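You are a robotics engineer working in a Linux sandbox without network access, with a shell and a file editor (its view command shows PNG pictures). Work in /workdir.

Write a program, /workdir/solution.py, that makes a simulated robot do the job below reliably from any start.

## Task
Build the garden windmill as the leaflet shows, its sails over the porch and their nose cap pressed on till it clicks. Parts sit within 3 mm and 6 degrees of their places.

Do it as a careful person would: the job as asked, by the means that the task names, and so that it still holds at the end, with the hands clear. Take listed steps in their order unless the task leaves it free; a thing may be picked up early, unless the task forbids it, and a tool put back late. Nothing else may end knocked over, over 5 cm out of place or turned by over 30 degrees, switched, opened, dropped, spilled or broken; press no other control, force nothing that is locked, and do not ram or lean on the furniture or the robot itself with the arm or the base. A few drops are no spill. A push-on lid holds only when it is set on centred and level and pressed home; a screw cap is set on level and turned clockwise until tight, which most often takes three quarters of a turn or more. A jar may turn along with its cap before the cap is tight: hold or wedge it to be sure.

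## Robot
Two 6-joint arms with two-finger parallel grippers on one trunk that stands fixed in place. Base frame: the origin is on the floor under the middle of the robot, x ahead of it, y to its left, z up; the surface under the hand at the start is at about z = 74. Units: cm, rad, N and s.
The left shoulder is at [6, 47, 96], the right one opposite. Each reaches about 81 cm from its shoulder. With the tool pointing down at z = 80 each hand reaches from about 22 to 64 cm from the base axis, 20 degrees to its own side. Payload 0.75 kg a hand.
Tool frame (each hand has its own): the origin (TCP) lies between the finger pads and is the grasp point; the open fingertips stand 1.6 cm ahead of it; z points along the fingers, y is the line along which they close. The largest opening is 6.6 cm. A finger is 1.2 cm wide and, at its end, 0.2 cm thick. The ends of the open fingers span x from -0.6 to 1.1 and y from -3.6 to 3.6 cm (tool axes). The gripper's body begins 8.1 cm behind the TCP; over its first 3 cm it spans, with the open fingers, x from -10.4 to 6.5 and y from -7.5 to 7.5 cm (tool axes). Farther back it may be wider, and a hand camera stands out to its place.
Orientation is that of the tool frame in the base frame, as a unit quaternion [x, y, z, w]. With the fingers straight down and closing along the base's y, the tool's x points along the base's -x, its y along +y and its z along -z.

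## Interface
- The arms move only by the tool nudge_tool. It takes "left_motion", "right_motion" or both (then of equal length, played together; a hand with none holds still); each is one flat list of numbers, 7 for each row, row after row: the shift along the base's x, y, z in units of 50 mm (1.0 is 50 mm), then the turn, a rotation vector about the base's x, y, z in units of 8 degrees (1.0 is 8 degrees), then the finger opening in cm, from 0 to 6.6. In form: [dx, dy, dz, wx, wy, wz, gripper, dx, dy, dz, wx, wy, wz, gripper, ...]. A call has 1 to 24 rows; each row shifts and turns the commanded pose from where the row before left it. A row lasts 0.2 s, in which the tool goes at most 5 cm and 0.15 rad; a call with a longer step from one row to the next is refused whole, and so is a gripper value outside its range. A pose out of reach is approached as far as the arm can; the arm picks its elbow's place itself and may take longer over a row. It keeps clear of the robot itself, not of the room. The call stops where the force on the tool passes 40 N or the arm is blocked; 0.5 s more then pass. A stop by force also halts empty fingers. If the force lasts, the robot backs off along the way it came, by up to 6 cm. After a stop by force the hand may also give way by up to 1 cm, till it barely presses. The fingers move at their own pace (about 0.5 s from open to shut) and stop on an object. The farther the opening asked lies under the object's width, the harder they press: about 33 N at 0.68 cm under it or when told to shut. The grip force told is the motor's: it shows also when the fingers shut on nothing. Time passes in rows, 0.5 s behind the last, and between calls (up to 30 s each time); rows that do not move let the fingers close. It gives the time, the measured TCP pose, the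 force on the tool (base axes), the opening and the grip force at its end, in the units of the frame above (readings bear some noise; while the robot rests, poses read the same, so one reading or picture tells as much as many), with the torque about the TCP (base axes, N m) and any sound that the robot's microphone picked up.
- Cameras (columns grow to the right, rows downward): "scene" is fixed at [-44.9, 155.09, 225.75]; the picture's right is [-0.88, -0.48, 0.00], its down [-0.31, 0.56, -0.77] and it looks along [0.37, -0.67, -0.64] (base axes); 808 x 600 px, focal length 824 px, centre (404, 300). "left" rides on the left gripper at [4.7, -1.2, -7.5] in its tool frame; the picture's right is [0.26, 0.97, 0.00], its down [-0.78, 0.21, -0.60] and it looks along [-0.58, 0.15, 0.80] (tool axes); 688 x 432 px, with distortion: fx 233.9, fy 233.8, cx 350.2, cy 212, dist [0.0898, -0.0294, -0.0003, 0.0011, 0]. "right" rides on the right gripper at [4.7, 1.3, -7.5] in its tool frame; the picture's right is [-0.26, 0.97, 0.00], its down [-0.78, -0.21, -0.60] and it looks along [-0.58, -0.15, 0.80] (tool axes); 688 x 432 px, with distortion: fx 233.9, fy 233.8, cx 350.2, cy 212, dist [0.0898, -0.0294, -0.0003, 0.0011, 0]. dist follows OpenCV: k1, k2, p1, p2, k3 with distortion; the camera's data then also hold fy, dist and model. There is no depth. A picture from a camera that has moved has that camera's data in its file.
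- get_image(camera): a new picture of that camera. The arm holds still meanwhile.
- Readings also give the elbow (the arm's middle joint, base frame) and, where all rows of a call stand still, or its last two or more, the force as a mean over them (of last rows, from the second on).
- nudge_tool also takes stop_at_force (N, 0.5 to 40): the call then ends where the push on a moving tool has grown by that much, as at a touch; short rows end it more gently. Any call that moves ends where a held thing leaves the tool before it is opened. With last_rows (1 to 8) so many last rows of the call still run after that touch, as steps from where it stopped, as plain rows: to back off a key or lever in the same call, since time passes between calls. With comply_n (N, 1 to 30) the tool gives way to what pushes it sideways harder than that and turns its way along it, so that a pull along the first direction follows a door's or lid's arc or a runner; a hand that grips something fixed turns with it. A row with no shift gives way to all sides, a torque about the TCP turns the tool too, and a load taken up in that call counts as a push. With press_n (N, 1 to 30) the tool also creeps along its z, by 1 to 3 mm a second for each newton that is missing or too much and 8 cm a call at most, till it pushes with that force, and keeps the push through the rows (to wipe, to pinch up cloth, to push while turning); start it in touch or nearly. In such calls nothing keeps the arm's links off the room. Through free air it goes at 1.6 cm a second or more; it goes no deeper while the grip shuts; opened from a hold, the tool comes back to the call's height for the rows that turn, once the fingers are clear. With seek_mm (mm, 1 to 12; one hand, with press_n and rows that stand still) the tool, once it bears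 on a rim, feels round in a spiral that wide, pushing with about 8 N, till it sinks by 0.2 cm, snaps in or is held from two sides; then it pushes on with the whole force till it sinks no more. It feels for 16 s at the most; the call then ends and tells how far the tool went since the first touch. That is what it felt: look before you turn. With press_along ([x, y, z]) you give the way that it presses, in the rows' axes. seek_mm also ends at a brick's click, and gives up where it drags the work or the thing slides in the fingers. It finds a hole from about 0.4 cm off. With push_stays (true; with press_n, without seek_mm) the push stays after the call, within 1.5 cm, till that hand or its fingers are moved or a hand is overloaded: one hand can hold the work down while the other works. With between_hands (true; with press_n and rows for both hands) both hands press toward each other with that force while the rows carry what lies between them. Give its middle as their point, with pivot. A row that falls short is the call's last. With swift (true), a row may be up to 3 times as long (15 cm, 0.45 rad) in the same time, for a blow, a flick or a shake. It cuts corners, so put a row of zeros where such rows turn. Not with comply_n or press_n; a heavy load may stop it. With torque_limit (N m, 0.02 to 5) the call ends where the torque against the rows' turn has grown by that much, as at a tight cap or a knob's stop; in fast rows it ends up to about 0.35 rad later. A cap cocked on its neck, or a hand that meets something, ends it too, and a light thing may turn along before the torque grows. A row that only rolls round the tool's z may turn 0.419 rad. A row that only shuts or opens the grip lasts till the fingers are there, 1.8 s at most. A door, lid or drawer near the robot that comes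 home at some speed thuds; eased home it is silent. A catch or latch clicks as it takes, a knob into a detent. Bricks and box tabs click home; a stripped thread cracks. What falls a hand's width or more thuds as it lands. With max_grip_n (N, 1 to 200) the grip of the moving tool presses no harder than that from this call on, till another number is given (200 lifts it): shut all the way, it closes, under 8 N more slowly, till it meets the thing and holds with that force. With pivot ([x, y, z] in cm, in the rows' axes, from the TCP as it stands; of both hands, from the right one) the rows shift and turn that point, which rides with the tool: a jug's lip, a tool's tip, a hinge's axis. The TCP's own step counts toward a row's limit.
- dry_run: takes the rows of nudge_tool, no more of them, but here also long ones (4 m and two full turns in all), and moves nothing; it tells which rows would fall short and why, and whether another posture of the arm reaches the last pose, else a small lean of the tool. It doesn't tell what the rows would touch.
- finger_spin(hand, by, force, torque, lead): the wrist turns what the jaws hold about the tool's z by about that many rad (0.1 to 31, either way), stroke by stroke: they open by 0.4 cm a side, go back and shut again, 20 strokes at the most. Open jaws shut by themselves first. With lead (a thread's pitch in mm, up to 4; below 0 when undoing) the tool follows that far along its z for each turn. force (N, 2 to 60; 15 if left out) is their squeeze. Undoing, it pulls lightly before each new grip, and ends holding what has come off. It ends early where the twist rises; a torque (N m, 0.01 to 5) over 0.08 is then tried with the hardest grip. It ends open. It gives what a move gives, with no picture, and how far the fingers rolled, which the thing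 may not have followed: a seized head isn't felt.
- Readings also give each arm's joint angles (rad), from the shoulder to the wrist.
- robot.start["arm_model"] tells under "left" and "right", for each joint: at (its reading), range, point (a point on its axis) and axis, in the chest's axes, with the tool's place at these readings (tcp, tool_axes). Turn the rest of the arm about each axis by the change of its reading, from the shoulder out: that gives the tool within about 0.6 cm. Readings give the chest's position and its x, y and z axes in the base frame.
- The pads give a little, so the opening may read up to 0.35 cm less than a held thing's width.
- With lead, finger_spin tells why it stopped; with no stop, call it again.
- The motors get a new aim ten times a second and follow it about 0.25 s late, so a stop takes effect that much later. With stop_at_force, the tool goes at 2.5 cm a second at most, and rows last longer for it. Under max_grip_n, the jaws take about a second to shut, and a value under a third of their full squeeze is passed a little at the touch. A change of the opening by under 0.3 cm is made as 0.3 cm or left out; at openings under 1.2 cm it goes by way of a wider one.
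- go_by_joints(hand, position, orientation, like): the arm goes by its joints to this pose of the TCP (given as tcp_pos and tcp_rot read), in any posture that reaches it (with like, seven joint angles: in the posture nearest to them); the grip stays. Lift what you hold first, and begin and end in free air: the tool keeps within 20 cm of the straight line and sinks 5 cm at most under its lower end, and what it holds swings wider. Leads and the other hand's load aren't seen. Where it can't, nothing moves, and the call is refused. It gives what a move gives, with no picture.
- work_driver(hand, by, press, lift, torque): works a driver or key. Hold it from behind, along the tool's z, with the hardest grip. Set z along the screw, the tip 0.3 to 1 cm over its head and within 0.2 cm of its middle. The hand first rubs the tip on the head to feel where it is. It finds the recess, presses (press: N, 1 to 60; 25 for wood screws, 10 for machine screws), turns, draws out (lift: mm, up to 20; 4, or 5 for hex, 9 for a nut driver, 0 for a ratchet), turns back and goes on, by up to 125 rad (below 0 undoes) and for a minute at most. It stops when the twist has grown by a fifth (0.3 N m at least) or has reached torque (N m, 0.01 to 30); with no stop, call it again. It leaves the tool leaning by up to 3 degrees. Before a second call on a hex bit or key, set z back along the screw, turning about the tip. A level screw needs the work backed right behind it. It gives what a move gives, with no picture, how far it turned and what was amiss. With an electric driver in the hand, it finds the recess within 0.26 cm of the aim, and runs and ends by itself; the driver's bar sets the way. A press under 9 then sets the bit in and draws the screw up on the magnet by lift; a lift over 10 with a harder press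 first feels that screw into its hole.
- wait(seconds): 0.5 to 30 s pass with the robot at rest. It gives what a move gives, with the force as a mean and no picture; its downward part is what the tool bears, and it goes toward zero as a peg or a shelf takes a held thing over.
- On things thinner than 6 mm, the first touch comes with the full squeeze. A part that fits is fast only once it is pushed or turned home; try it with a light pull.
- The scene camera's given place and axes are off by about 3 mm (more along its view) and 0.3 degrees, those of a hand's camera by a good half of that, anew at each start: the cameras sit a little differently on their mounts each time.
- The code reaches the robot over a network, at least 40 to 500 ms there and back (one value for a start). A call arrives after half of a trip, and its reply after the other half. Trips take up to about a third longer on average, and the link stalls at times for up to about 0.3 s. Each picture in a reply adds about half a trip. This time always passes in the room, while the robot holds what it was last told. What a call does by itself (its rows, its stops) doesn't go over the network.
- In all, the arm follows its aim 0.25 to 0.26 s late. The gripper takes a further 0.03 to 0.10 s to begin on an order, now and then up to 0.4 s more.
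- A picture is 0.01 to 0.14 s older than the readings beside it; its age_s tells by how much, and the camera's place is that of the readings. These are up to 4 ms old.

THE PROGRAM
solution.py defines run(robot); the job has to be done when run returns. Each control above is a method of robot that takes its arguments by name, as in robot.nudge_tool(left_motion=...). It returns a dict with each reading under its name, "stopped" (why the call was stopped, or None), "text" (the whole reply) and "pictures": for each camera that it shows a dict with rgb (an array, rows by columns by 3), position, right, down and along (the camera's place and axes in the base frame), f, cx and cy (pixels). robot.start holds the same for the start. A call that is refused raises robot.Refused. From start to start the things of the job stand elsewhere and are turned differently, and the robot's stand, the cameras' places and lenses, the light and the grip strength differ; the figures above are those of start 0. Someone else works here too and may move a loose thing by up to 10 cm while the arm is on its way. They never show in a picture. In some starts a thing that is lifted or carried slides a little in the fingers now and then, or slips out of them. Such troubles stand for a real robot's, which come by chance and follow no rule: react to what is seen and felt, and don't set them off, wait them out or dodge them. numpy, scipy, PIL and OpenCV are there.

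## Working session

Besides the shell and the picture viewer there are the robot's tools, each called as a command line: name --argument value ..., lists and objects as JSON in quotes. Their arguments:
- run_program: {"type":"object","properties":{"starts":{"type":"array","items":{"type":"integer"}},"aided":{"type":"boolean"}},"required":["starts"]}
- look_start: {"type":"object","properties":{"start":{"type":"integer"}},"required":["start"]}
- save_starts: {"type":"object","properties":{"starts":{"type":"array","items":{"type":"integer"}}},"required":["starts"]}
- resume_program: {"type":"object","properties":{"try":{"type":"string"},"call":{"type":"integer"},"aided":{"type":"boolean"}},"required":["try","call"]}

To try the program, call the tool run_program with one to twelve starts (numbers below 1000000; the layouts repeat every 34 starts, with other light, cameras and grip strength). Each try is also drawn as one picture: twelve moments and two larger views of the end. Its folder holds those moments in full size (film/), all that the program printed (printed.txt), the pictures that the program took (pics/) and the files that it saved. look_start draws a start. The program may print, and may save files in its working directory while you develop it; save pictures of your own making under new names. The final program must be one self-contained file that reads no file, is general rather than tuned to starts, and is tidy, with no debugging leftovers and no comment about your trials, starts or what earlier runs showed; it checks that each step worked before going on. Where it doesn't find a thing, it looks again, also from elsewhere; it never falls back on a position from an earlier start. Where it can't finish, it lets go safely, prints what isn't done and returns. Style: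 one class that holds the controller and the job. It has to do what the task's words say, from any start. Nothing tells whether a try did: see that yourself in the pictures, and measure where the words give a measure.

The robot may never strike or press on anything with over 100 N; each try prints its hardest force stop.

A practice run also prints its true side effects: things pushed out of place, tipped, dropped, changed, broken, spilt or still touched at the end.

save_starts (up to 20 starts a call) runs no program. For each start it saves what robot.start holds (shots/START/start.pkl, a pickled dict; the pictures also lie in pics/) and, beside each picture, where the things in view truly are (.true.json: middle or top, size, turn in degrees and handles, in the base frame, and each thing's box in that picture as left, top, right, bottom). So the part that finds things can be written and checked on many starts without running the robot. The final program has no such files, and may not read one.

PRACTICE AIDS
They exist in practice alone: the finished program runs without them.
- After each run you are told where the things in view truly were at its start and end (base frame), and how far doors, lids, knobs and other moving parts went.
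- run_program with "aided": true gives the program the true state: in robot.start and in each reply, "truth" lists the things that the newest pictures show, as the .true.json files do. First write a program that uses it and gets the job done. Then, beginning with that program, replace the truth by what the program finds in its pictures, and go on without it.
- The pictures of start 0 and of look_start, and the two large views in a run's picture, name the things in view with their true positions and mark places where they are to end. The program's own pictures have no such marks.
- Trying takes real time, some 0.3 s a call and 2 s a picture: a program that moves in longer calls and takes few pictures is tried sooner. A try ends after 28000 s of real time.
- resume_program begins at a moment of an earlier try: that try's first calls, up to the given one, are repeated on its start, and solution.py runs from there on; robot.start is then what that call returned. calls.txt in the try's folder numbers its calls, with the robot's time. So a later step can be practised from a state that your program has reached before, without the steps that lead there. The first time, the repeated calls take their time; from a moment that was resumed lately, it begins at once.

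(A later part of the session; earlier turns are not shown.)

View /workdir/tmp/a.png

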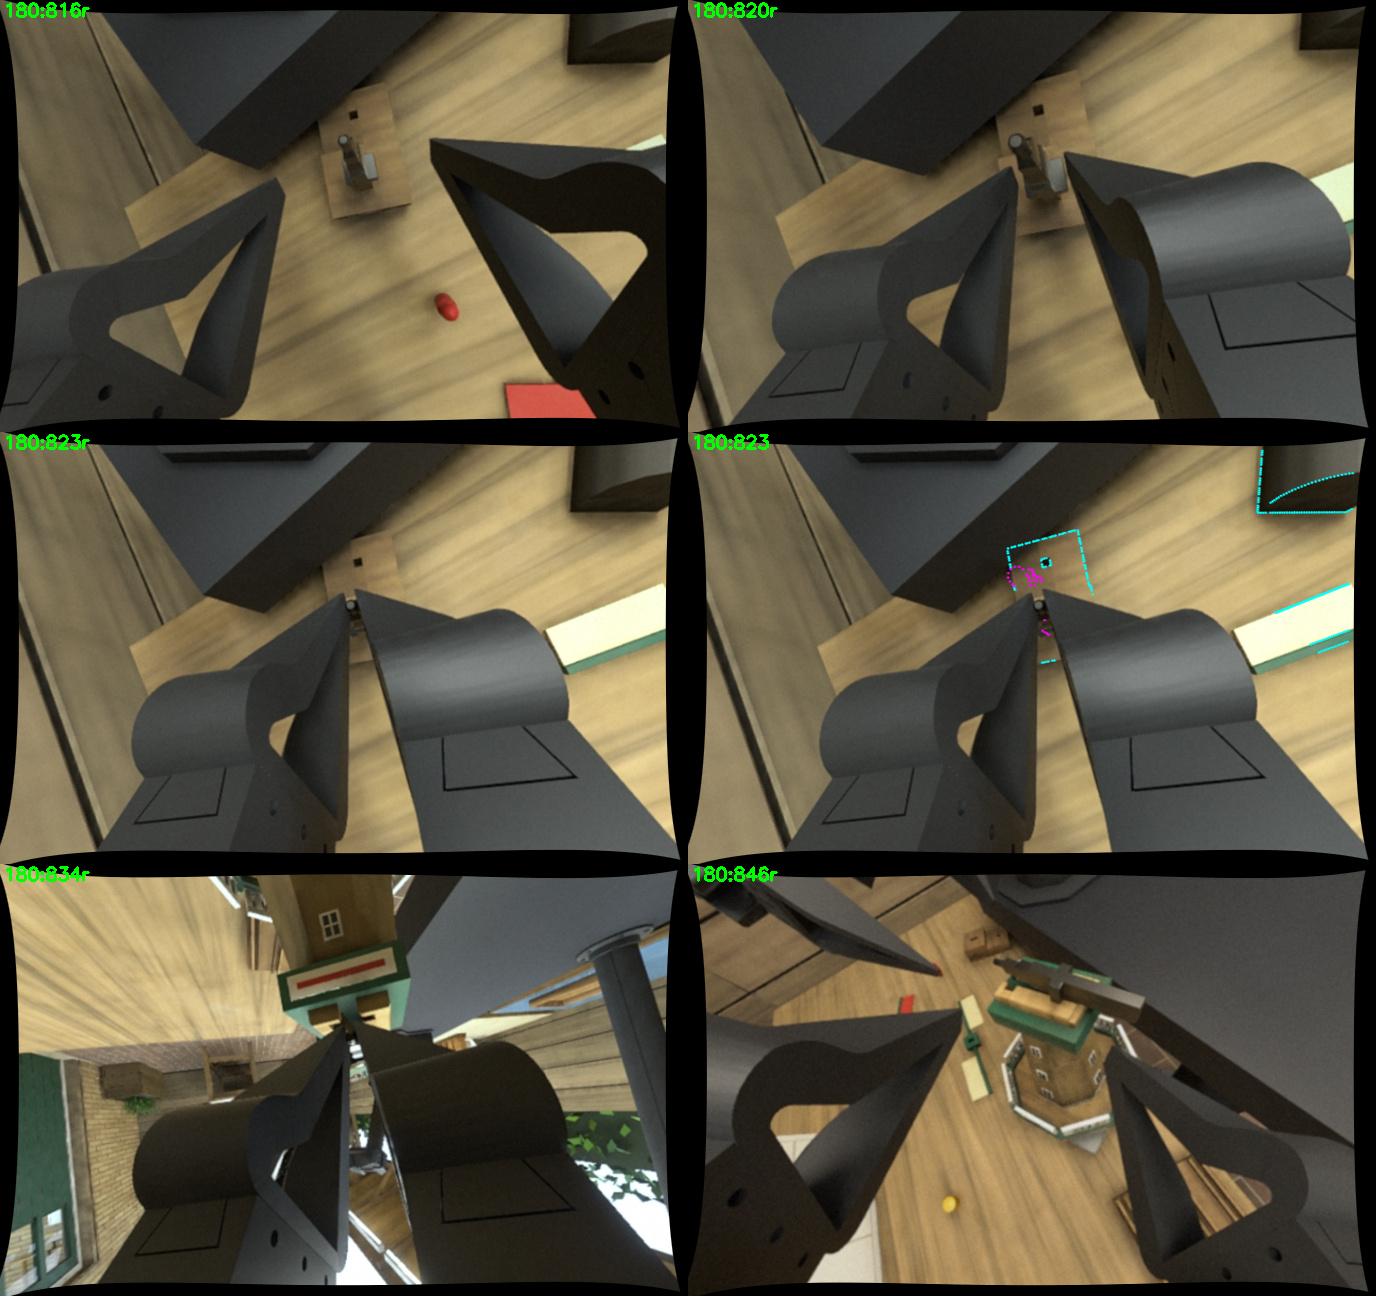

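```bash
cd /workdir; cat src/e_belief.py | head -330
```

```text
# ---------------------------------------------------------------- the job

def seat_on(base, pose, rim, lead=np.eye(4), aside=(0, 0), yields=False, hinge=None, drop=0, enough=0.25,
            play=(0.03, 0.03, 0.015, 0.002, 0.002, 0.016)):
    """A part's place on another.

    The part comes in against the z of `lead`, which are axes on it, from a start that may lie aside, and may first
    touch `rim` short of its place. A base that yields gives way to a light push, maybe by tipping about the x of
    `hinge`. The part goes the last `drop` by its own weight, and counts as in from `enough` on. `play` is how loosely
    it sits.
    """
    return Bag(on=base, pose=pose, rim=rim, lead=lead, start=np.r_[aside, rim + 2], yields=yields, hinge=hinge,
               short=drop + 0.1 * yields, enough=enough, play=play)


def spot_at(pose):
    return seat_on(None, pose, 0.1, level_axes(pose), enough=0.45, play=(0.3, 0.3, 0.02, 0.002, 0.002, 0.05))


STOREYS = ["large", "medium", "small"]
SAILS = ["cream", "red"]
FIXTURES = ["rack", "block", "leaflet"]
FITTINGS = ["porch", "finial"] + RAILINGS
STEPS = ["porch", "deck"] + RAILINGS + STOREYS + ["floor", "shaft", "roof", "cream", "red", "nose", "finial"]
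SEATS = dict(
    porch=seat_on("foot", move(0, -5.775, 1.42), 0.5, aside=(0, -1.8), play=(0.05, 0.05, 0.015, 0.002, 0.002, 0.025)),
    deck=seat_on("foot", move(z=5.8), 1.4), large=seat_on("deck", move(z=1.8), 1.4),
    medium=seat_on("large", move(z=4.4), 1.4), small=seat_on("medium", move(z=4.2), 1.4),
    floor=seat_on("small", move(z=4.0), 1.4),
    shaft=seat_on("floor", move(0, 2.85, 2.6) @ spin(X, np.pi / 2), 0.8, move(0, -0.8, 3.5) @ spin(X, -np.pi / 2),
                  play=(0.05, 0.05, 0.02, 0.006, 0.01, 0.015)),
    roof=seat_on("floor", move(z=1.8), 1.6, play=(0.06, 0.06, 0.02, 0.003, 0.003, 0.012)),
    cream=seat_on("shaft", move(z=7.6), 3.3, yields=True, play=(0.03, 0.03, 0.08, 0.03, 0.03, 0.03)),
    red=seat_on("shaft", upright(0, 0, 8.8, np.pi / 2), 2.1, yields=True, play=(0.03, 0.03, 0.08, 0.03, 0.03, 0.04)),
    finial=seat_on("roof", move(0, -0.1, 3.0), 1.1, drop=0.3, enough=0.55, play=(0.05, 0.05, 0.03, 0.03, 0.03, 0.03)),
    nose=seat_on("shaft", move(z=10.0), 0.9, yields=True, enough=0.45, play=(0.03, 0.03, 0.05, 0.02, 0.02, 0.02)),
    **{name: seat_on("deck", turn @ move(0, -7.7, 0.8), 0.77, yields=True, hinge=turn @ move(y=-4.8), enough=0.3,
                     play=(0.025, 0.025, 0.015, 0.02, 0.002, 0.008))
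       for name, turn in zip(RAILINGS, spin(Z, np.arange(8) * np.pi / 4))})
HOLDERS = dict(
    shaft=seat_on("block", move(z=0.6), 2.6, play=(0.05, 0.05, 0.02, 0.025, 0.025, 0.03)),
    **{name: seat_on("rack", place, 0.7, play=(0.05, 0.03, 0.02, 0.01, 0.005, 0.01))
       for name, place in zip(RAILINGS, RACK_PLACES)})
LOOKALIKES = dict(foot=4, deck=2, porch=2, floor=2, roof=2, large=2, medium=2, small=2)
SEARCH_ORDER = ["red", "leaflet", "deck", "rack", "cream", "floor", *STOREYS, "roof", "block", "porch", "finial", "nose"]
OUTLOOKS = ((30, 13, -15, -5), (40, 13, -15, 4), (50, 14, -18, 17), (52, 38, -15, 15), (42, 42, -15, 3), (30, 42, -15, -5))
YARD = solid_set([(lathe(12, (21, 0), (21, 9)), "slab")], 50)
SHED_WALL = solid_set([(box(-99, 99, -99, -TABLE_HALF[Y] - 4, 0, 99), "rack")], 99)
SCRAPE = np.array([1, 1, 8])
DRAG = 8.0
PATIENCE = 12
FOUND = 0.25
SURE = 0.47
DETOUR = 2.0
STAND_OFF = 3.5
LIFT = 3.5
SLIP = (0.3, 0.03, 0.3, 0.03, 0.15, 0.02)
NUDGE = (0.5, 0.5, 0.02, 0.002, 0.002, 0.12)
TIP = (0.03, 0.05, 0.03, 0.1, 0.015, 0.005)
JOLT = (0.4, 0.4, 0.3, 0.08, 0.08, 0.1)

ARM_DOUBTS = dict(base=(0.35, 0.35, 0.35, 0.007, 0.007, 0.007), offsets=(0.015, 0.015, 0.015, 0.045, 0.04, 0.045),
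                  mount=(0.17, 0.17, 0.35, 0.003, 0.003, 0.003), sway=(0.025, 0.025, 0.025, 0.002, 0.002, 0.002))
ON_TABLE = (1.5, 1.5, 0.02, 0.002, 0.002, 0.2)


class Windmill:
    """The controller and the job."""

    def __init__(self, robot):
        self.robot = robot
        self.random = np.random.default_rng(0)
        self.parts, self.arms, self.reversible, self.table = {}, {}, {}, None
        self.unsure, self.failures, self.reviewed = [], [], None
        self.sited = self.snapped = self.thudded = False
        names = [(hand, kind) for hand in HANDS for kind in ARM_DOUBTS] + ["foot"] + STEPS + FIXTURES
        self.slots = {name: slice(6 * k, 6 * k + 6) for k, name in enumerate(names)}
        self.doubt = np.zeros((6 * len(names), 6 * len(names)))
        for hand in HANDS:
            joints = np.delete(robot.start["arm_model"][hand]["at"], 2) * JOINT_SIGNS[hand]
            mount = inv(SHOULDERS[hand] @ joint_frames(joints)[-1]) @ camera_pose(robot.start["pictures"][hand])
            self.arms[hand] = Bag(base=SHOULDERS[hand], offsets=np.zeros(6), mount=mount, sway=np.eye(4),
                                  told_mount=mount, joints=joints, aim=joints, in_step=False, parked=False,
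                                  opening=WIDEST, width=WIDEST, load=None, grip=None, origin=None, tries=0,
                                  push=np.zeros(6))
        self.doubt_arms()

    # ------------------------------------------------------------ what is believed to be where

    def doubt_arms(self):
        for hand in HANDS:
            for kind, spread in ARM_DOUBTS.items():
                self.tie((hand, kind), np.diag(np.square(spread)))

    def tie(self, name, noise, source=None):
        """Makes the error of a state that of `source`, a linear map of all errors, plus noise."""
        slot = self.slots[name]
        source = np.zeros((6, len(self.doubt))) if source is None else source
        shared = source @ self.doubt
        self.doubt[slot], self.doubt[:, slot] = shared, shared.T
        self.doubt[slot, slot] = shared @ source.T + noise

    def loosen(self, name, spread, axes=np.eye(4)):
        """Allows that a part, with what rests on it, has moved by about this much, in axes given from its own."""
        root = np.zeros((len(self.doubt), 6))
        for other in self.pile(name):
            root[self.slots[other]] = adjoint(inv(self.pose_of(other)) @ self.pose_of(name) @ axes) * spread
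        self.doubt += root @ root.T

    def pile(self, name):
        """A part and all that rests on it."""
        return [name] + [top for other, part in self.parts.items() if part.on == name for top in self.pile(other)]

    def pass_to(self, name, hand):
        """Takes a part to ride with this hand from now on, or with none."""
        part, pose, motion = self.parts[name], self.pose_of(name), self.part_motion(name)
        self.arms[hand or part.hand].load = hand and name
        if hand:
            pose, motion = inv(self.camera(hand)) @ pose, motion - self.hand_motion(hand, pose)
            part.on = part.seat = None
        part.pose, part.hand = pose, hand
        self.tie(name, 0, motion)

    def enter(self, name, pose, spread, on=None, axes=np.eye(4)):
        """Takes a part to be at this pose, resting on another part or else on the table."""
        source = adjoint(inv(pose) @ self.pose_of(on)) @ self.part_motion(on) if on else None
        self.parts[name] = Bag(model=MODELS[name], pose=pose, hand=None, on=on, seat=None)
        self.tie(name, 0, source)
        self.loosen(name, spread, axes)

    def set_down(self, name, pose, spread):
        """Takes a part to rest at about this pose, on the table or on or against a pair of sails that lies there."""
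        corners = apply(pose, MODELS[name].corners)
        sole = corners[corners[:, Z] < corners[:, Z].min() + 0.05]
        on, level, heights = None, 0, np.array([0.39, 0.6, 1.2])
        for sails in self.parts.keys() & SAILS if name in ("finial", "nose") else ():
            probes = np.r_[sole.mean(0)[:2], TABLE - 0.1] + np.outer(heights, UP)
            away = distance_to(MODELS[sails].bulk, apply(inv(self.pose_of(sails)), probes))
            if away.min() < 1.5:
                on, level = sails, max(level, *heights * (away < 0.05))
        self.enter(name, shifted(pose, (TABLE + level - sole[:, Z].min()) * UP),
                   (spread, spread, 0.2 if on else 0.02, 0.002, 0.002, 0.08), axes=inv(pose) @ move(*sole.mean(0)))
        self.parts[name].on = on

    def chain(self, name):
        """A part and those that bear it, as far as they sit in seats."""
        return [name] + (self.chain(self.parts[name].on) if self.parts[name].seat else [])

    def seat(self, name, seat):
        """Takes a part to sit in a seat, as loosely as that lets it."""
        self.enter(name, self.seat_pose(seat), seat.play, seat.on, seat.lead)
        self.parts[name].seat = seat

    def mounted(self, name):
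        return name in self.parts and self.parts[name].seat is SEATS.get(name, False)

    def aloft(self, name):
        return name in SEATS and self.pose_of(name)[Z, 3] > TABLE + (1.3 if name in ("finial", "nose", *HOLDERS) else 0.3)

    def settle(self):
        """Takes the parts of the mill to have sunk back into their seats after a touch, where their play lets them lie."""
        seats = {name: self.parts[name].seat for name in self.pile("foot") if self.parts[name].seat}
        offs = [self.off_seat(name, seat) * (1, 1, 0, 0, 0, 1) for name, seat in seats.items()]
        for (name, seat), off in zip(seats.items(), offs):
            self.seat(name, seat)
            self.parts[name].pose = self.entry(seat) @ twist(np.clip(off / seat.play, -1.5, 1.5) * seat.play) @ inv(seat.lead)

    def allow_lean(self, seat):
        """Allows that the parts under a seat have given way a little to a push."""
        for base in self.chain(seat.on):
            tilt = 0.01 if self.parts[base].seat else 0
            self.loosen(base, (0.02, 0.02, 0.04, tilt, tilt, 0.007))

    def seat_pose(self, seat):
        return self.pose_of(seat.on) @ seat.pose if seat.on else seat.pose

    def entry(self, seat):
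        """Axes at the end of a part's way into a seat; z points back along that way."""
        return self.seat_pose(seat) @ seat.lead

    def off_seat(self, name, seat):
        """The twist by which a part lies off a seat, in the axes of its entry."""
        return untwist(inv(self.entry(seat)) @ self.pose_of(name) @ seat.lead)

    def entered(self, name, seat):
        """Whether a part is at least part of the way into a seat."""
        off = self.off_seat(name, seat)
        return length(off[:2]) < 0.5 and length(off[3:]) < 0.2 and -0.5 < off[Z] < seat.rim + 0.4

    def upset_of(self, name):
        """The part at the bottom of those that bear this one, and how it may have been disturbed."""
        base = self.chain(name)[-1]
        return {base: (JOLT if self.parts[base].on else NUDGE, level_axes(self.pose_of(base)))}

    def set_joints(self, hand, joints):
        """Notes a new posture; the part of the arm's error that depends on posture fades with the change."""
        arm, slot = self.arms[hand], self.slots[hand, "sway"]
        kept = np.exp(-length(joints - arm.joints) / 0.6)
        arm.joints, arm.sway = joints, twist(kept * untwist(arm.sway))
        self.tie((hand, "sway"), (1 - kept ** 2) * np.diag(np.square(ARM_DOUBTS["sway"])),
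                 kept * np.eye(len(self.doubt))[slot])

    def tool(self, hand, joints=None):
        arm = self.arms[hand]
        return arm.base @ joint_frames((arm.joints if joints is None else joints) + arm.offsets)[-1] @ arm.sway

    def camera(self, hand, joints=None):
        return self.tool(hand, joints) @ self.arms[hand].mount

    def joints_for(self, hand, tool):
        arm = self.arms[hand]
        return solve_joints(inv(arm.base) @ tool @ inv(arm.sway)) - arm.offsets

    def pose_of(self, name):
        """A part's pose in the base frame; that of a held part is kept from the hand's camera."""
        part = self.parts[name]
        return self.camera(part.hand) @ part.pose if part.hand else part.pose

    def hand_motion(self, hand, pose):
        """How all errors move a pose that rides with the hand's camera, in that pose's axes."""
        arm, motion, into = self.arms[hand], np.zeros((6, len(self.doubt))), inv(pose)
        for kind, axes in (("base", arm.base), ("sway", self.tool(hand)), ("mount", self.camera(hand))):
            motion[:, self.slots[hand, kind]] = adjoint(into @ axes)
        motion[:, self.slots[hand, "offsets"]] = joint_motion(arm.joints + arm.offsets, inv(arm.base) @ pose)
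        return motion

    def part_motion(self, name):
        """How all errors move a part, in its own axes."""
        hand = self.parts[name].hand
        motion = self.hand_motion(hand, self.pose_of(name)) if hand else np.zeros((6, len(self.doubt)))
        motion[:, self.slots[name]] = np.eye(6)
        return motion

    def correct(self, motion, information, pull):
        """The Kalman update for evidence about the twist that `motion` maps the errors to."""
        shared = self.doubt @ motion.T
        gain = shared @ inv(np.eye(len(motion)) + information @ motion @ shared)
        self.doubt -= gain @ information @ shared.T
        self.doubt = (self.doubt + self.doubt.T) / 2
        steps = (gain @ pull).reshape(-1, 6)
        for name, step, change in zip(self.slots, steps, twist(steps)):
            if name in self.parts:
                self.parts[name].pose = self.parts[name].pose @ change
            elif isinstance(name, tuple):
                arm, kind = vars(self.arms[name[0]]), name[1]
                arm[kind] = arm[kind] + step if kind == "offsets" else arm[kind] @ change

    # ------------------------------------------------------------ seeing

    def snap(self, hand):
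        """A new picture from a hand's camera, with the fingers masked."""
        arm = self.arms[hand]
        view = develop(self.robot.get_image(camera=hand)["pictures"][hand])
        self.set_joints(hand, solve_joints(inv(SHOULDERS[hand]) @ view.pose @ inv(arm.told_mount)))
        view.hand, view.joints, view.pose, view.whole = hand, arm.joints, self.camera(hand), view.free.copy()
        view.jaws, arm.view = self.jaws(view.pose), view
        for corners in (FINGER, KNUCKLE):
            for jaw in np.split(jaw_points(corners, arm.width), 2):
                blank_out(view, view.free, apply(inv(arm.mount), jaw), 5)
        return view

    def jaws(self, camera):
        """All four fingers as bodies, in a camera's axes."""
        return [(JAW, inv(camera) @ self.tool(hand) @ np.diag([1, side, 1, 1]) @ move(y=arm.width / 2))
                for hand, arm in self.arms.items() for side in (1, -1)]

    def recall(self, view):
        """Puts the belief about an arm into the posture in which it took this picture."""
        self.set_joints(view.hand, view.joints)
        view.pose = self.camera(view.hand)

    def scene(self, view, thing, pose, but=None):
        """A thing at this pose and, behind it in the list, the parts that may overlap it in the picture."""
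        into = inv(view.pose)
        bodies = [(thing, into @ pose)]
        bodies += [(part.model, into @ self.pose_of(name)) for name, part in self.parts.items() if name != but]
        bodies += view.jaws
        boxes = [project(view, apply(at, solids.corners)) for solids, at in bodies]
        return [body for body, corners in zip(bodies, boxes)
                if (corners.min(0) <= boxes[0].max(0)).all() and (corners.max(0) >= boxes[0].min(0)).all()]

    def scene_of(self, view, name):
        return self.scene(view, MODELS[name], self.pose_of(name), name)

    def observe(self, view, name, guess=None, upset=None):
        """Fits a part to a picture and, if it is found there, learns from it. Gives the fit or None.

        An upset is a spread and axes by which the part may have moved; it counts if the picture clearly says so.
        """
        view.pose, pose = self.camera(view.hand), self.pose_of(name)
        if self.parts[name].hand == view.hand:
            view = changed(view, free=view.whole)
        motion = self.part_motion(name) - self.hand_motion(view.hand, pose)
        noise = self.fit_noise(view, self.parts[name].model, pose)
        spread, bodies = motion @ self.doubt @ motion.T + noise, self.scene_of(view, name)
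        if guess is None:
            fit = fit_body(view, bodies, spread, self.random)
        else:
            fit = fit_body(view, [(self.parts[name].model, guess)], 100 * noise, self.random)
            fit.pull += fit.information @ untwist(inv(pose) @ view.pose @ guess)
        moved, least = 0, 1.3 * support(fit) + 0.7 if fit else 0
        for scale in (0.3, 1, 1) if upset else ():
            root = adjoint(upset[1]) * upset[0] * scale
            other = fit_body(view, bodies, spread + root @ root.T, self.random)
            if other and other.quality > 0.29 and support(other) > least:
                fit, moved, least = other, scale, 1.1 * support(other)
        part = self.parts[name]
        if upset and (part.hand or part.on) and fit and fit.quality <= FOUND:
            jump = far_fit(view, bodies, spread, upset, 2 * support(fit) + 10, self.random)
            if jump is not None:
                self.trace("jump", name, untwist(inv(upset[1]) @ jump @ upset[1]))
                part.pose = part.pose @ jump
                self.loosen(name, np.multiply(upset[0], 2), inv(jump) @ upset[1])
                return self.observe(view, name)
        if moved:
            self.trace("upset", name, moved, fit.step, support(fit))
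            self.loosen(name, np.multiply(upset[0], moved), upset[1])
        if fit:
            fit.found = fit.quality > FOUND
            if fit.found:
                damping = inv(np.eye(6) + fit.information @ noise)
                self.correct(motion, damping @ fit.information, damping @ fit.pull)
        return fit

    def look(self, hand, **upsets):
        """Takes a picture and learns from every part in it, the largest first and those that may have moved last."""
        view, ranks = self.snap(hand), {}
        for name, part in self.parts.items():
            points = apply(inv(view.pose) @ self.pose_of(name), part.model.bulk.points)
            pixels = project(view, points)
```

```bash
cd /workdir; sed -n 330,490p src/e_belief.py; cat src/a_geom.py
```

```text
            pixels = project(view, points)
            pixels = pixels[lookup(view.whole if part.hand else view.free, pixels) > 0]
            if len(pixels) > 2 and name != "leaflet" and length(points).min() < 45:
                ranks[name] = bool(upsets.keys() & self.chain(name)), name not in upsets, -length(np.ptp(pixels, axis=0))
        view.fits = {name: self.observe(view, name, upset=upsets.get(name)) for name in sorted(ranks, key=ranks.get)}
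        view.found = [name for name, fit in view.fits.items() if fit and fit.found]
        return view

    def pin(self, motion, off, spread):
        """Learns that a twist, believed to be `off`, is in fact nil within this spread."""
        information = np.diag(np.power(spread, -2.0))
        self.correct(motion, information, -information @ off)

    @staticmethod
    def fit_noise(view, thing, pose):
        """The error that a fit keeps however many edges it has, from blur and flaws of the model."""
        sight = place_of(inv(pose) @ view.pose) - thing.middle
        across = 0.004 + 0.1 * length(sight) / view.f
        noise = np.diag(np.repeat([across ** 2, (0.001 + 0.7 * across / thing.radius) ** 2], 3))
        noise[:3, :3] += np.outer(sight, sight) * (0.7 * across / thing.radius) ** 2
        return adjoint(move(*thing.middle)) @ noise @ adjoint(move(*thing.middle)).T

    def mark_claimed(self, views, under=()):
        """Marks what known parts account for; those named as `under` count as ground to stand on."""
        for view in views:
            view.pose, view.unclaimed, view.ground = self.camera(view.hand, view.joints), view.free.copy(), view.wood.copy()
            for name, part in self.parts.items():
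                mask = np.ones_like(view.free) if name in under else view.unclaimed
                for corners, _ in part.model.bulk.shapes:
                    blank_out(view, mask, apply(inv(view.pose) @ self.pose_of(name), corners), 1)
                for paint in np.unique(part.model.paints, axis=0) if name in under else ():
                    like = likeness(view, view.tone[mask == 0], paint, np.float32(1))
                    view.ground[mask == 0] = np.maximum(view.ground[mask == 0], like)

    def on_table(self, points, margin=0.5):
        return (np.abs(apply(inv(self.table), points)) < TABLE_HALF - margin)[..., :2].all(-1)

    def judge(self, found, thing, rest=np.eye(4), slack=1.5):
        """Fits a thing to the pictures near a pose that its colours suggest; gives the merit of that find."""
        root = adjoint(inv(rest)) * (0.3, 0.3, 0.15, 0.01, 0.01, 0.02 + 0.2 / thing.radius) * slack
        fits = [fit_body(view, self.scene(view, thing, found.pose), root @ root.T, self.random)
                for view in found.views]
        found.fits, found.rest = [fit for fit in fits if fit], rest
        counts = np.array([len(fit.weights) for fit in found.fits])
        found.merit = counts @ [fit.quality for fit in found.fits] / (20 + counts.sum()) + 0.5 * found.score * counts.any()
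        self.trace("cand", thing.key, place_of(found.pose), yaw_of(found.pose) / DEG, found.score, found.merit, found.pose[Z, Z])
        return found.merit

    def locate(self, views, thing, allowed, rests=(np.eye(4),), slack=1.5):
        """The best place on the table for a thing by colours and edges, or None if there is no good one."""
        best = None
        for rest in rests:
            for rank, found in enumerate(search(views, thing, rest, self.random, allowed)):
                if rank >= (4 if best and best.merit > SURE else 10):
                    break
                if found.score > 0.01 and self.judge(found, thing, rest, slack) > (best.merit if best else 0.27):
                    best = found
        if best:
            step = max(best.fits, key=lambda fit: fit.quality * fit.weights.sum()).step
            best.pose = standing(stance_of(best.pose @ twist(step) @ inv(best.rest))) @ best.rest
        return best

    def locate_fallen(self, views, thing, last, home):
        """The best pose for a thing that has fallen from `last`: home in its seat, or on other things and maybe aslant."""
        chart, finds = relief(self.obstacles(), place_of(last)), []
        bodies = [(part.model, part.pose) for part in self.parts.values()]
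        for view in views:
            view.ground, view.unclaimed = as_expected(view, bodies), view.free
        guesses = [search_fallen(views, thing, last, chart, self.random) for _ in range(5)] + [home, last] * 2
        for pose in [*guesses, *tumbled(thing, np.repeat(guesses, 6, axis=0), chart, 0.35, self.random)]:
            spread = np.diag(np.square(JOLT))
            for view in self.random.permutation(views):
                fit = fit_body(view, self.scene(view, thing, pose), spread, self.random)
                if fit and fit.quality > FOUND:
                    pose, spread = pose @ twist(fit.step), inv(inv(spread) + 0.002 * fit.information)
            found = Bag(pose=pose, views=views, score=np.mean([match(view, templates(thing), pose[None]) for view in views]))
            if found.score > 0.01 and sunk_in(chart, thing, pose) < 0.9 and self.judge(found, thing, slack=0.5) > SURE:
                finds.append(found)
        return max(finds, key=lambda found: sum(map(support, found.fits)), default=None)

    def learn_from(self, views, names):
        """Learns from pictures of a round that the arms have just ended."""
        for view in views:
            self.recall(view)
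            for name in names:
                self.observe(view, name)
        for view in views:
            self.recall(self.arms[view.hand].view)

    def face_right_way(self, views, name):
        """Turns the belief about a nearly symmetric part the way the colours say, and notes if they leave doubt."""
        turns = LOOKALIKES[name]
        ways, misses = spin(Z, np.arange(turns) * 2 * np.pi / (turns * MODELS[name].turns)), 0
        for view in views:
            view.pose = self.camera(view.hand, view.joints)
            (thing, pose), *others = self.scene_of(view, name)
            misses += mismatches(view, [[(thing, pose @ way)] + others for way in ways], apply(pose, thing.corners))
        self.relabel(name, ways[misses.argmin()])
        self.reversible[name] = np.diff(np.sort(misses))[0] < 45 * turns
        self.trace("facing", name, misses - misses.min())

    def relabel(self, name, turn):
        """Gives a part new axes, as where a turn leaves it the same."""
        self.parts[name].pose = self.parts[name].pose @ turn
        self.tie(name, 0, adjoint(inv(turn)) @ np.eye(len(self.doubt))[self.slots[name]])

    def anchor_cameras(self, views):
        """Finds the foot with each hand's camera, which sets the arms' geometry roughly right."""
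        self.mark_claimed(views)
        sightings = []
        for hand in HANDS:
            finds = [self.locate([view], MODELS["foot"], ahead, slack=3) for view in views if view.hand == hand]
            found = max(filter(None, finds), key=lambda found: found.merit * len(found.fits[0].weights) ** 0.3)
            sightings.append((found.views[0], inv(found.views[0].pose) @ found.pose))
        pose = sightings[0][0].pose @ sightings[0][1]
        for _ in range(2):
            self.doubt_arms()
            self.enter("foot", standing(stance_of(pose)), np.multiply(ON_TABLE, (4, 4, 1, 1, 1, 1)))
            for view, seen in sightings:
                self.recall(view)
                quarters = round((yaw_of(pose) - yaw_of(view.pose @ seen)) / (np.pi / 2))
                self.observe(view, "foot", seen @ spin(Z, quarters * np.pi / 2))
            self.learn_from(views, ["foot"])
            pose = self.pose_of("foot")
        self.mark_claimed(views)
        self.table = find_table(views)

    def discover(self, views, name, allowed, fallen=False):
        """Looks for a thing in the pictures and enters it anew, with whatever sits on it."""
        seats = {other: seat for other, seat in HOLDERS.items() if seat.on == name}
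        known = dict(self.parts)
        if name in known:
            seats = {other: known[other].seat for other in self.pile(name)[1:] if self.chain(other)[-1] == name}
        self.parts = {other: part for other, part in known.items() if other not in (name, *seats)}
        self.mark_claimed(views, under=SAILS if name in ("finial", "nose") else ())
        thing = laden(name, seats)
        found = self.locate(views, thing, allowed, [np.eye(4), *TOPPLED.get(name, [])], 6 if name == "leaflet" else 1.5)
        perched = fallen and self.locate_fallen(views, thing, known[name].pose, self.seat_pose(SEATS[name]))
        self.parts = known
        if perched and found:
            apart = place_of(perched.pose - found.pose)
            perched = apart[Z] > 0.3 and (length(apart) < 2 or perched.merit > found.merit + 0.1) and perched
        if perched:
            found = perched
            self.enter(name, found.pose, np.multiply(JOLT, 0.4))
        elif found:
            self.set_down(name, found.pose, 3 if name == "leaflet" else 0.3)
            if name in LOOKALIKES and not seats:
                self.face_right_way(found.views, name)
        if found:
            for other, seat in seats.items():
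                self.seat(other, seat)
            self.learn_from(found.views, [name, *seats])
        return found

    def trace(self, *what):
        pass

"""Builds the garden windmill with two arms, guided by the hand cameras.

Every part has a solid model. Its edges are fitted to the pictures, and one Kalman filter turns
the fits into the places of all parts and the true geometry of both arms. Grasps and paths are
planned on the same models. Lengths are in cm, angles in rad, poses are 4 x 4 matrices.
"""
from types import SimpleNamespace as Bag

import cv2
import numpy as np
from numpy.linalg import inv
from scipy.ndimage import distance_transform_edt
from scipy.spatial import ConvexHull
from scipy.spatial.transform import Rotation

DEG = np.pi / 180
X, Y, Z = range(3)
UP = np.array([0.0, 0.0, 1.0])
TABLE = 74.0
TABLE_HALF = np.array([35.0, 68.0, 0.0])
HANDS = ("left", "right")
OTHER = dict(left="right", right="left")


def changed(bag, **changes):
    return Bag(**{**vars(bag), **changes})


# ---------------------------------------------------------------- poses

def move(x=0.0, y=0.0, z=0.0):
    pose = np.zeros(np.broadcast(x, y, z).shape + (4, 4)) + np.eye(4)
    pose[..., X, 3], pose[..., Y, 3], pose[..., Z, 3] = x, y, z
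    return pose


def spin(axis, angle):
    pose = np.zeros(np.shape(angle) + (4, 4)) + np.eye(4)
    a, b = (axis + 1) % 3, (axis + 2) % 3
    pose[..., a, a] = pose[..., b, b] = np.cos(angle)
    pose[..., b, a] = np.sin(angle)
    pose[..., a, b] = -pose[..., b, a]
    return pose


def upright(x, y, z, yaw):
    return move(x, y, z) @ spin(Z, yaw)


def shifted(pose, by):
    return move(*np.moveaxis(np.asarray(by), -1, 0)) @ pose


def apply(pose, points):
    return np.asarray(points) @ np.swapaxes(pose[..., :3, :3], -1, -2) + pose[..., None, :3, 3]


def place_of(pose):
    return pose[..., :3, 3]


def yaw_of(pose):
    return np.arctan2(pose[..., Y, X], pose[..., X, X])


def level_axes(pose):
    """The base frame's axes at a pose's place, given from that pose."""
    return inv(pose) @ move(*place_of(pose))


def stance_of(pose):
    """The x, y and yaw of a pose that stands on the table."""
    return np.array([pose[X, 3], pose[Y, 3], yaw_of(pose)])


def standing(stance):
    return upright(stance[..., 0], stance[..., 1], TABLE, stance[..., 2])


def stance_change(start, end):
    change = end - start
    change[..., 2] = wrap(change[..., 2])
    return change


def twist(step):
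    """The pose of a shift and a rotation vector."""
    pose = move(step[..., X], step[..., Y], step[..., Z])
    pose[..., :3, :3] = Rotation.from_rotvec(step[..., 3:]).as_matrix()
    return pose


def untwist(pose):
    return np.concatenate([place_of(pose), Rotation.from_matrix(pose[..., :3, :3]).as_rotvec()], -1)


def adjoint(pose):
    """Carries a small twist from the pose's own axes into the axes that the pose is given in."""
    axes, (x, y, z) = pose[:3, :3], place_of(pose)
    out = np.zeros((6, 6))
    out[:3, :3] = out[3:, 3:] = axes
    out[:3, 3:] = np.array([[0, -z, y], [z, 0, -x], [-y, x, 0]]) @ axes
    return out


def wrap(angle, period=2 * np.pi):
    return (angle + period / 2) % period - period / 2


def length(vector):
    return np.sqrt(np.square(vector).sum(-1))


def unit(vector):
    return vector / (length(vector)[..., None] + 1e-12)
```

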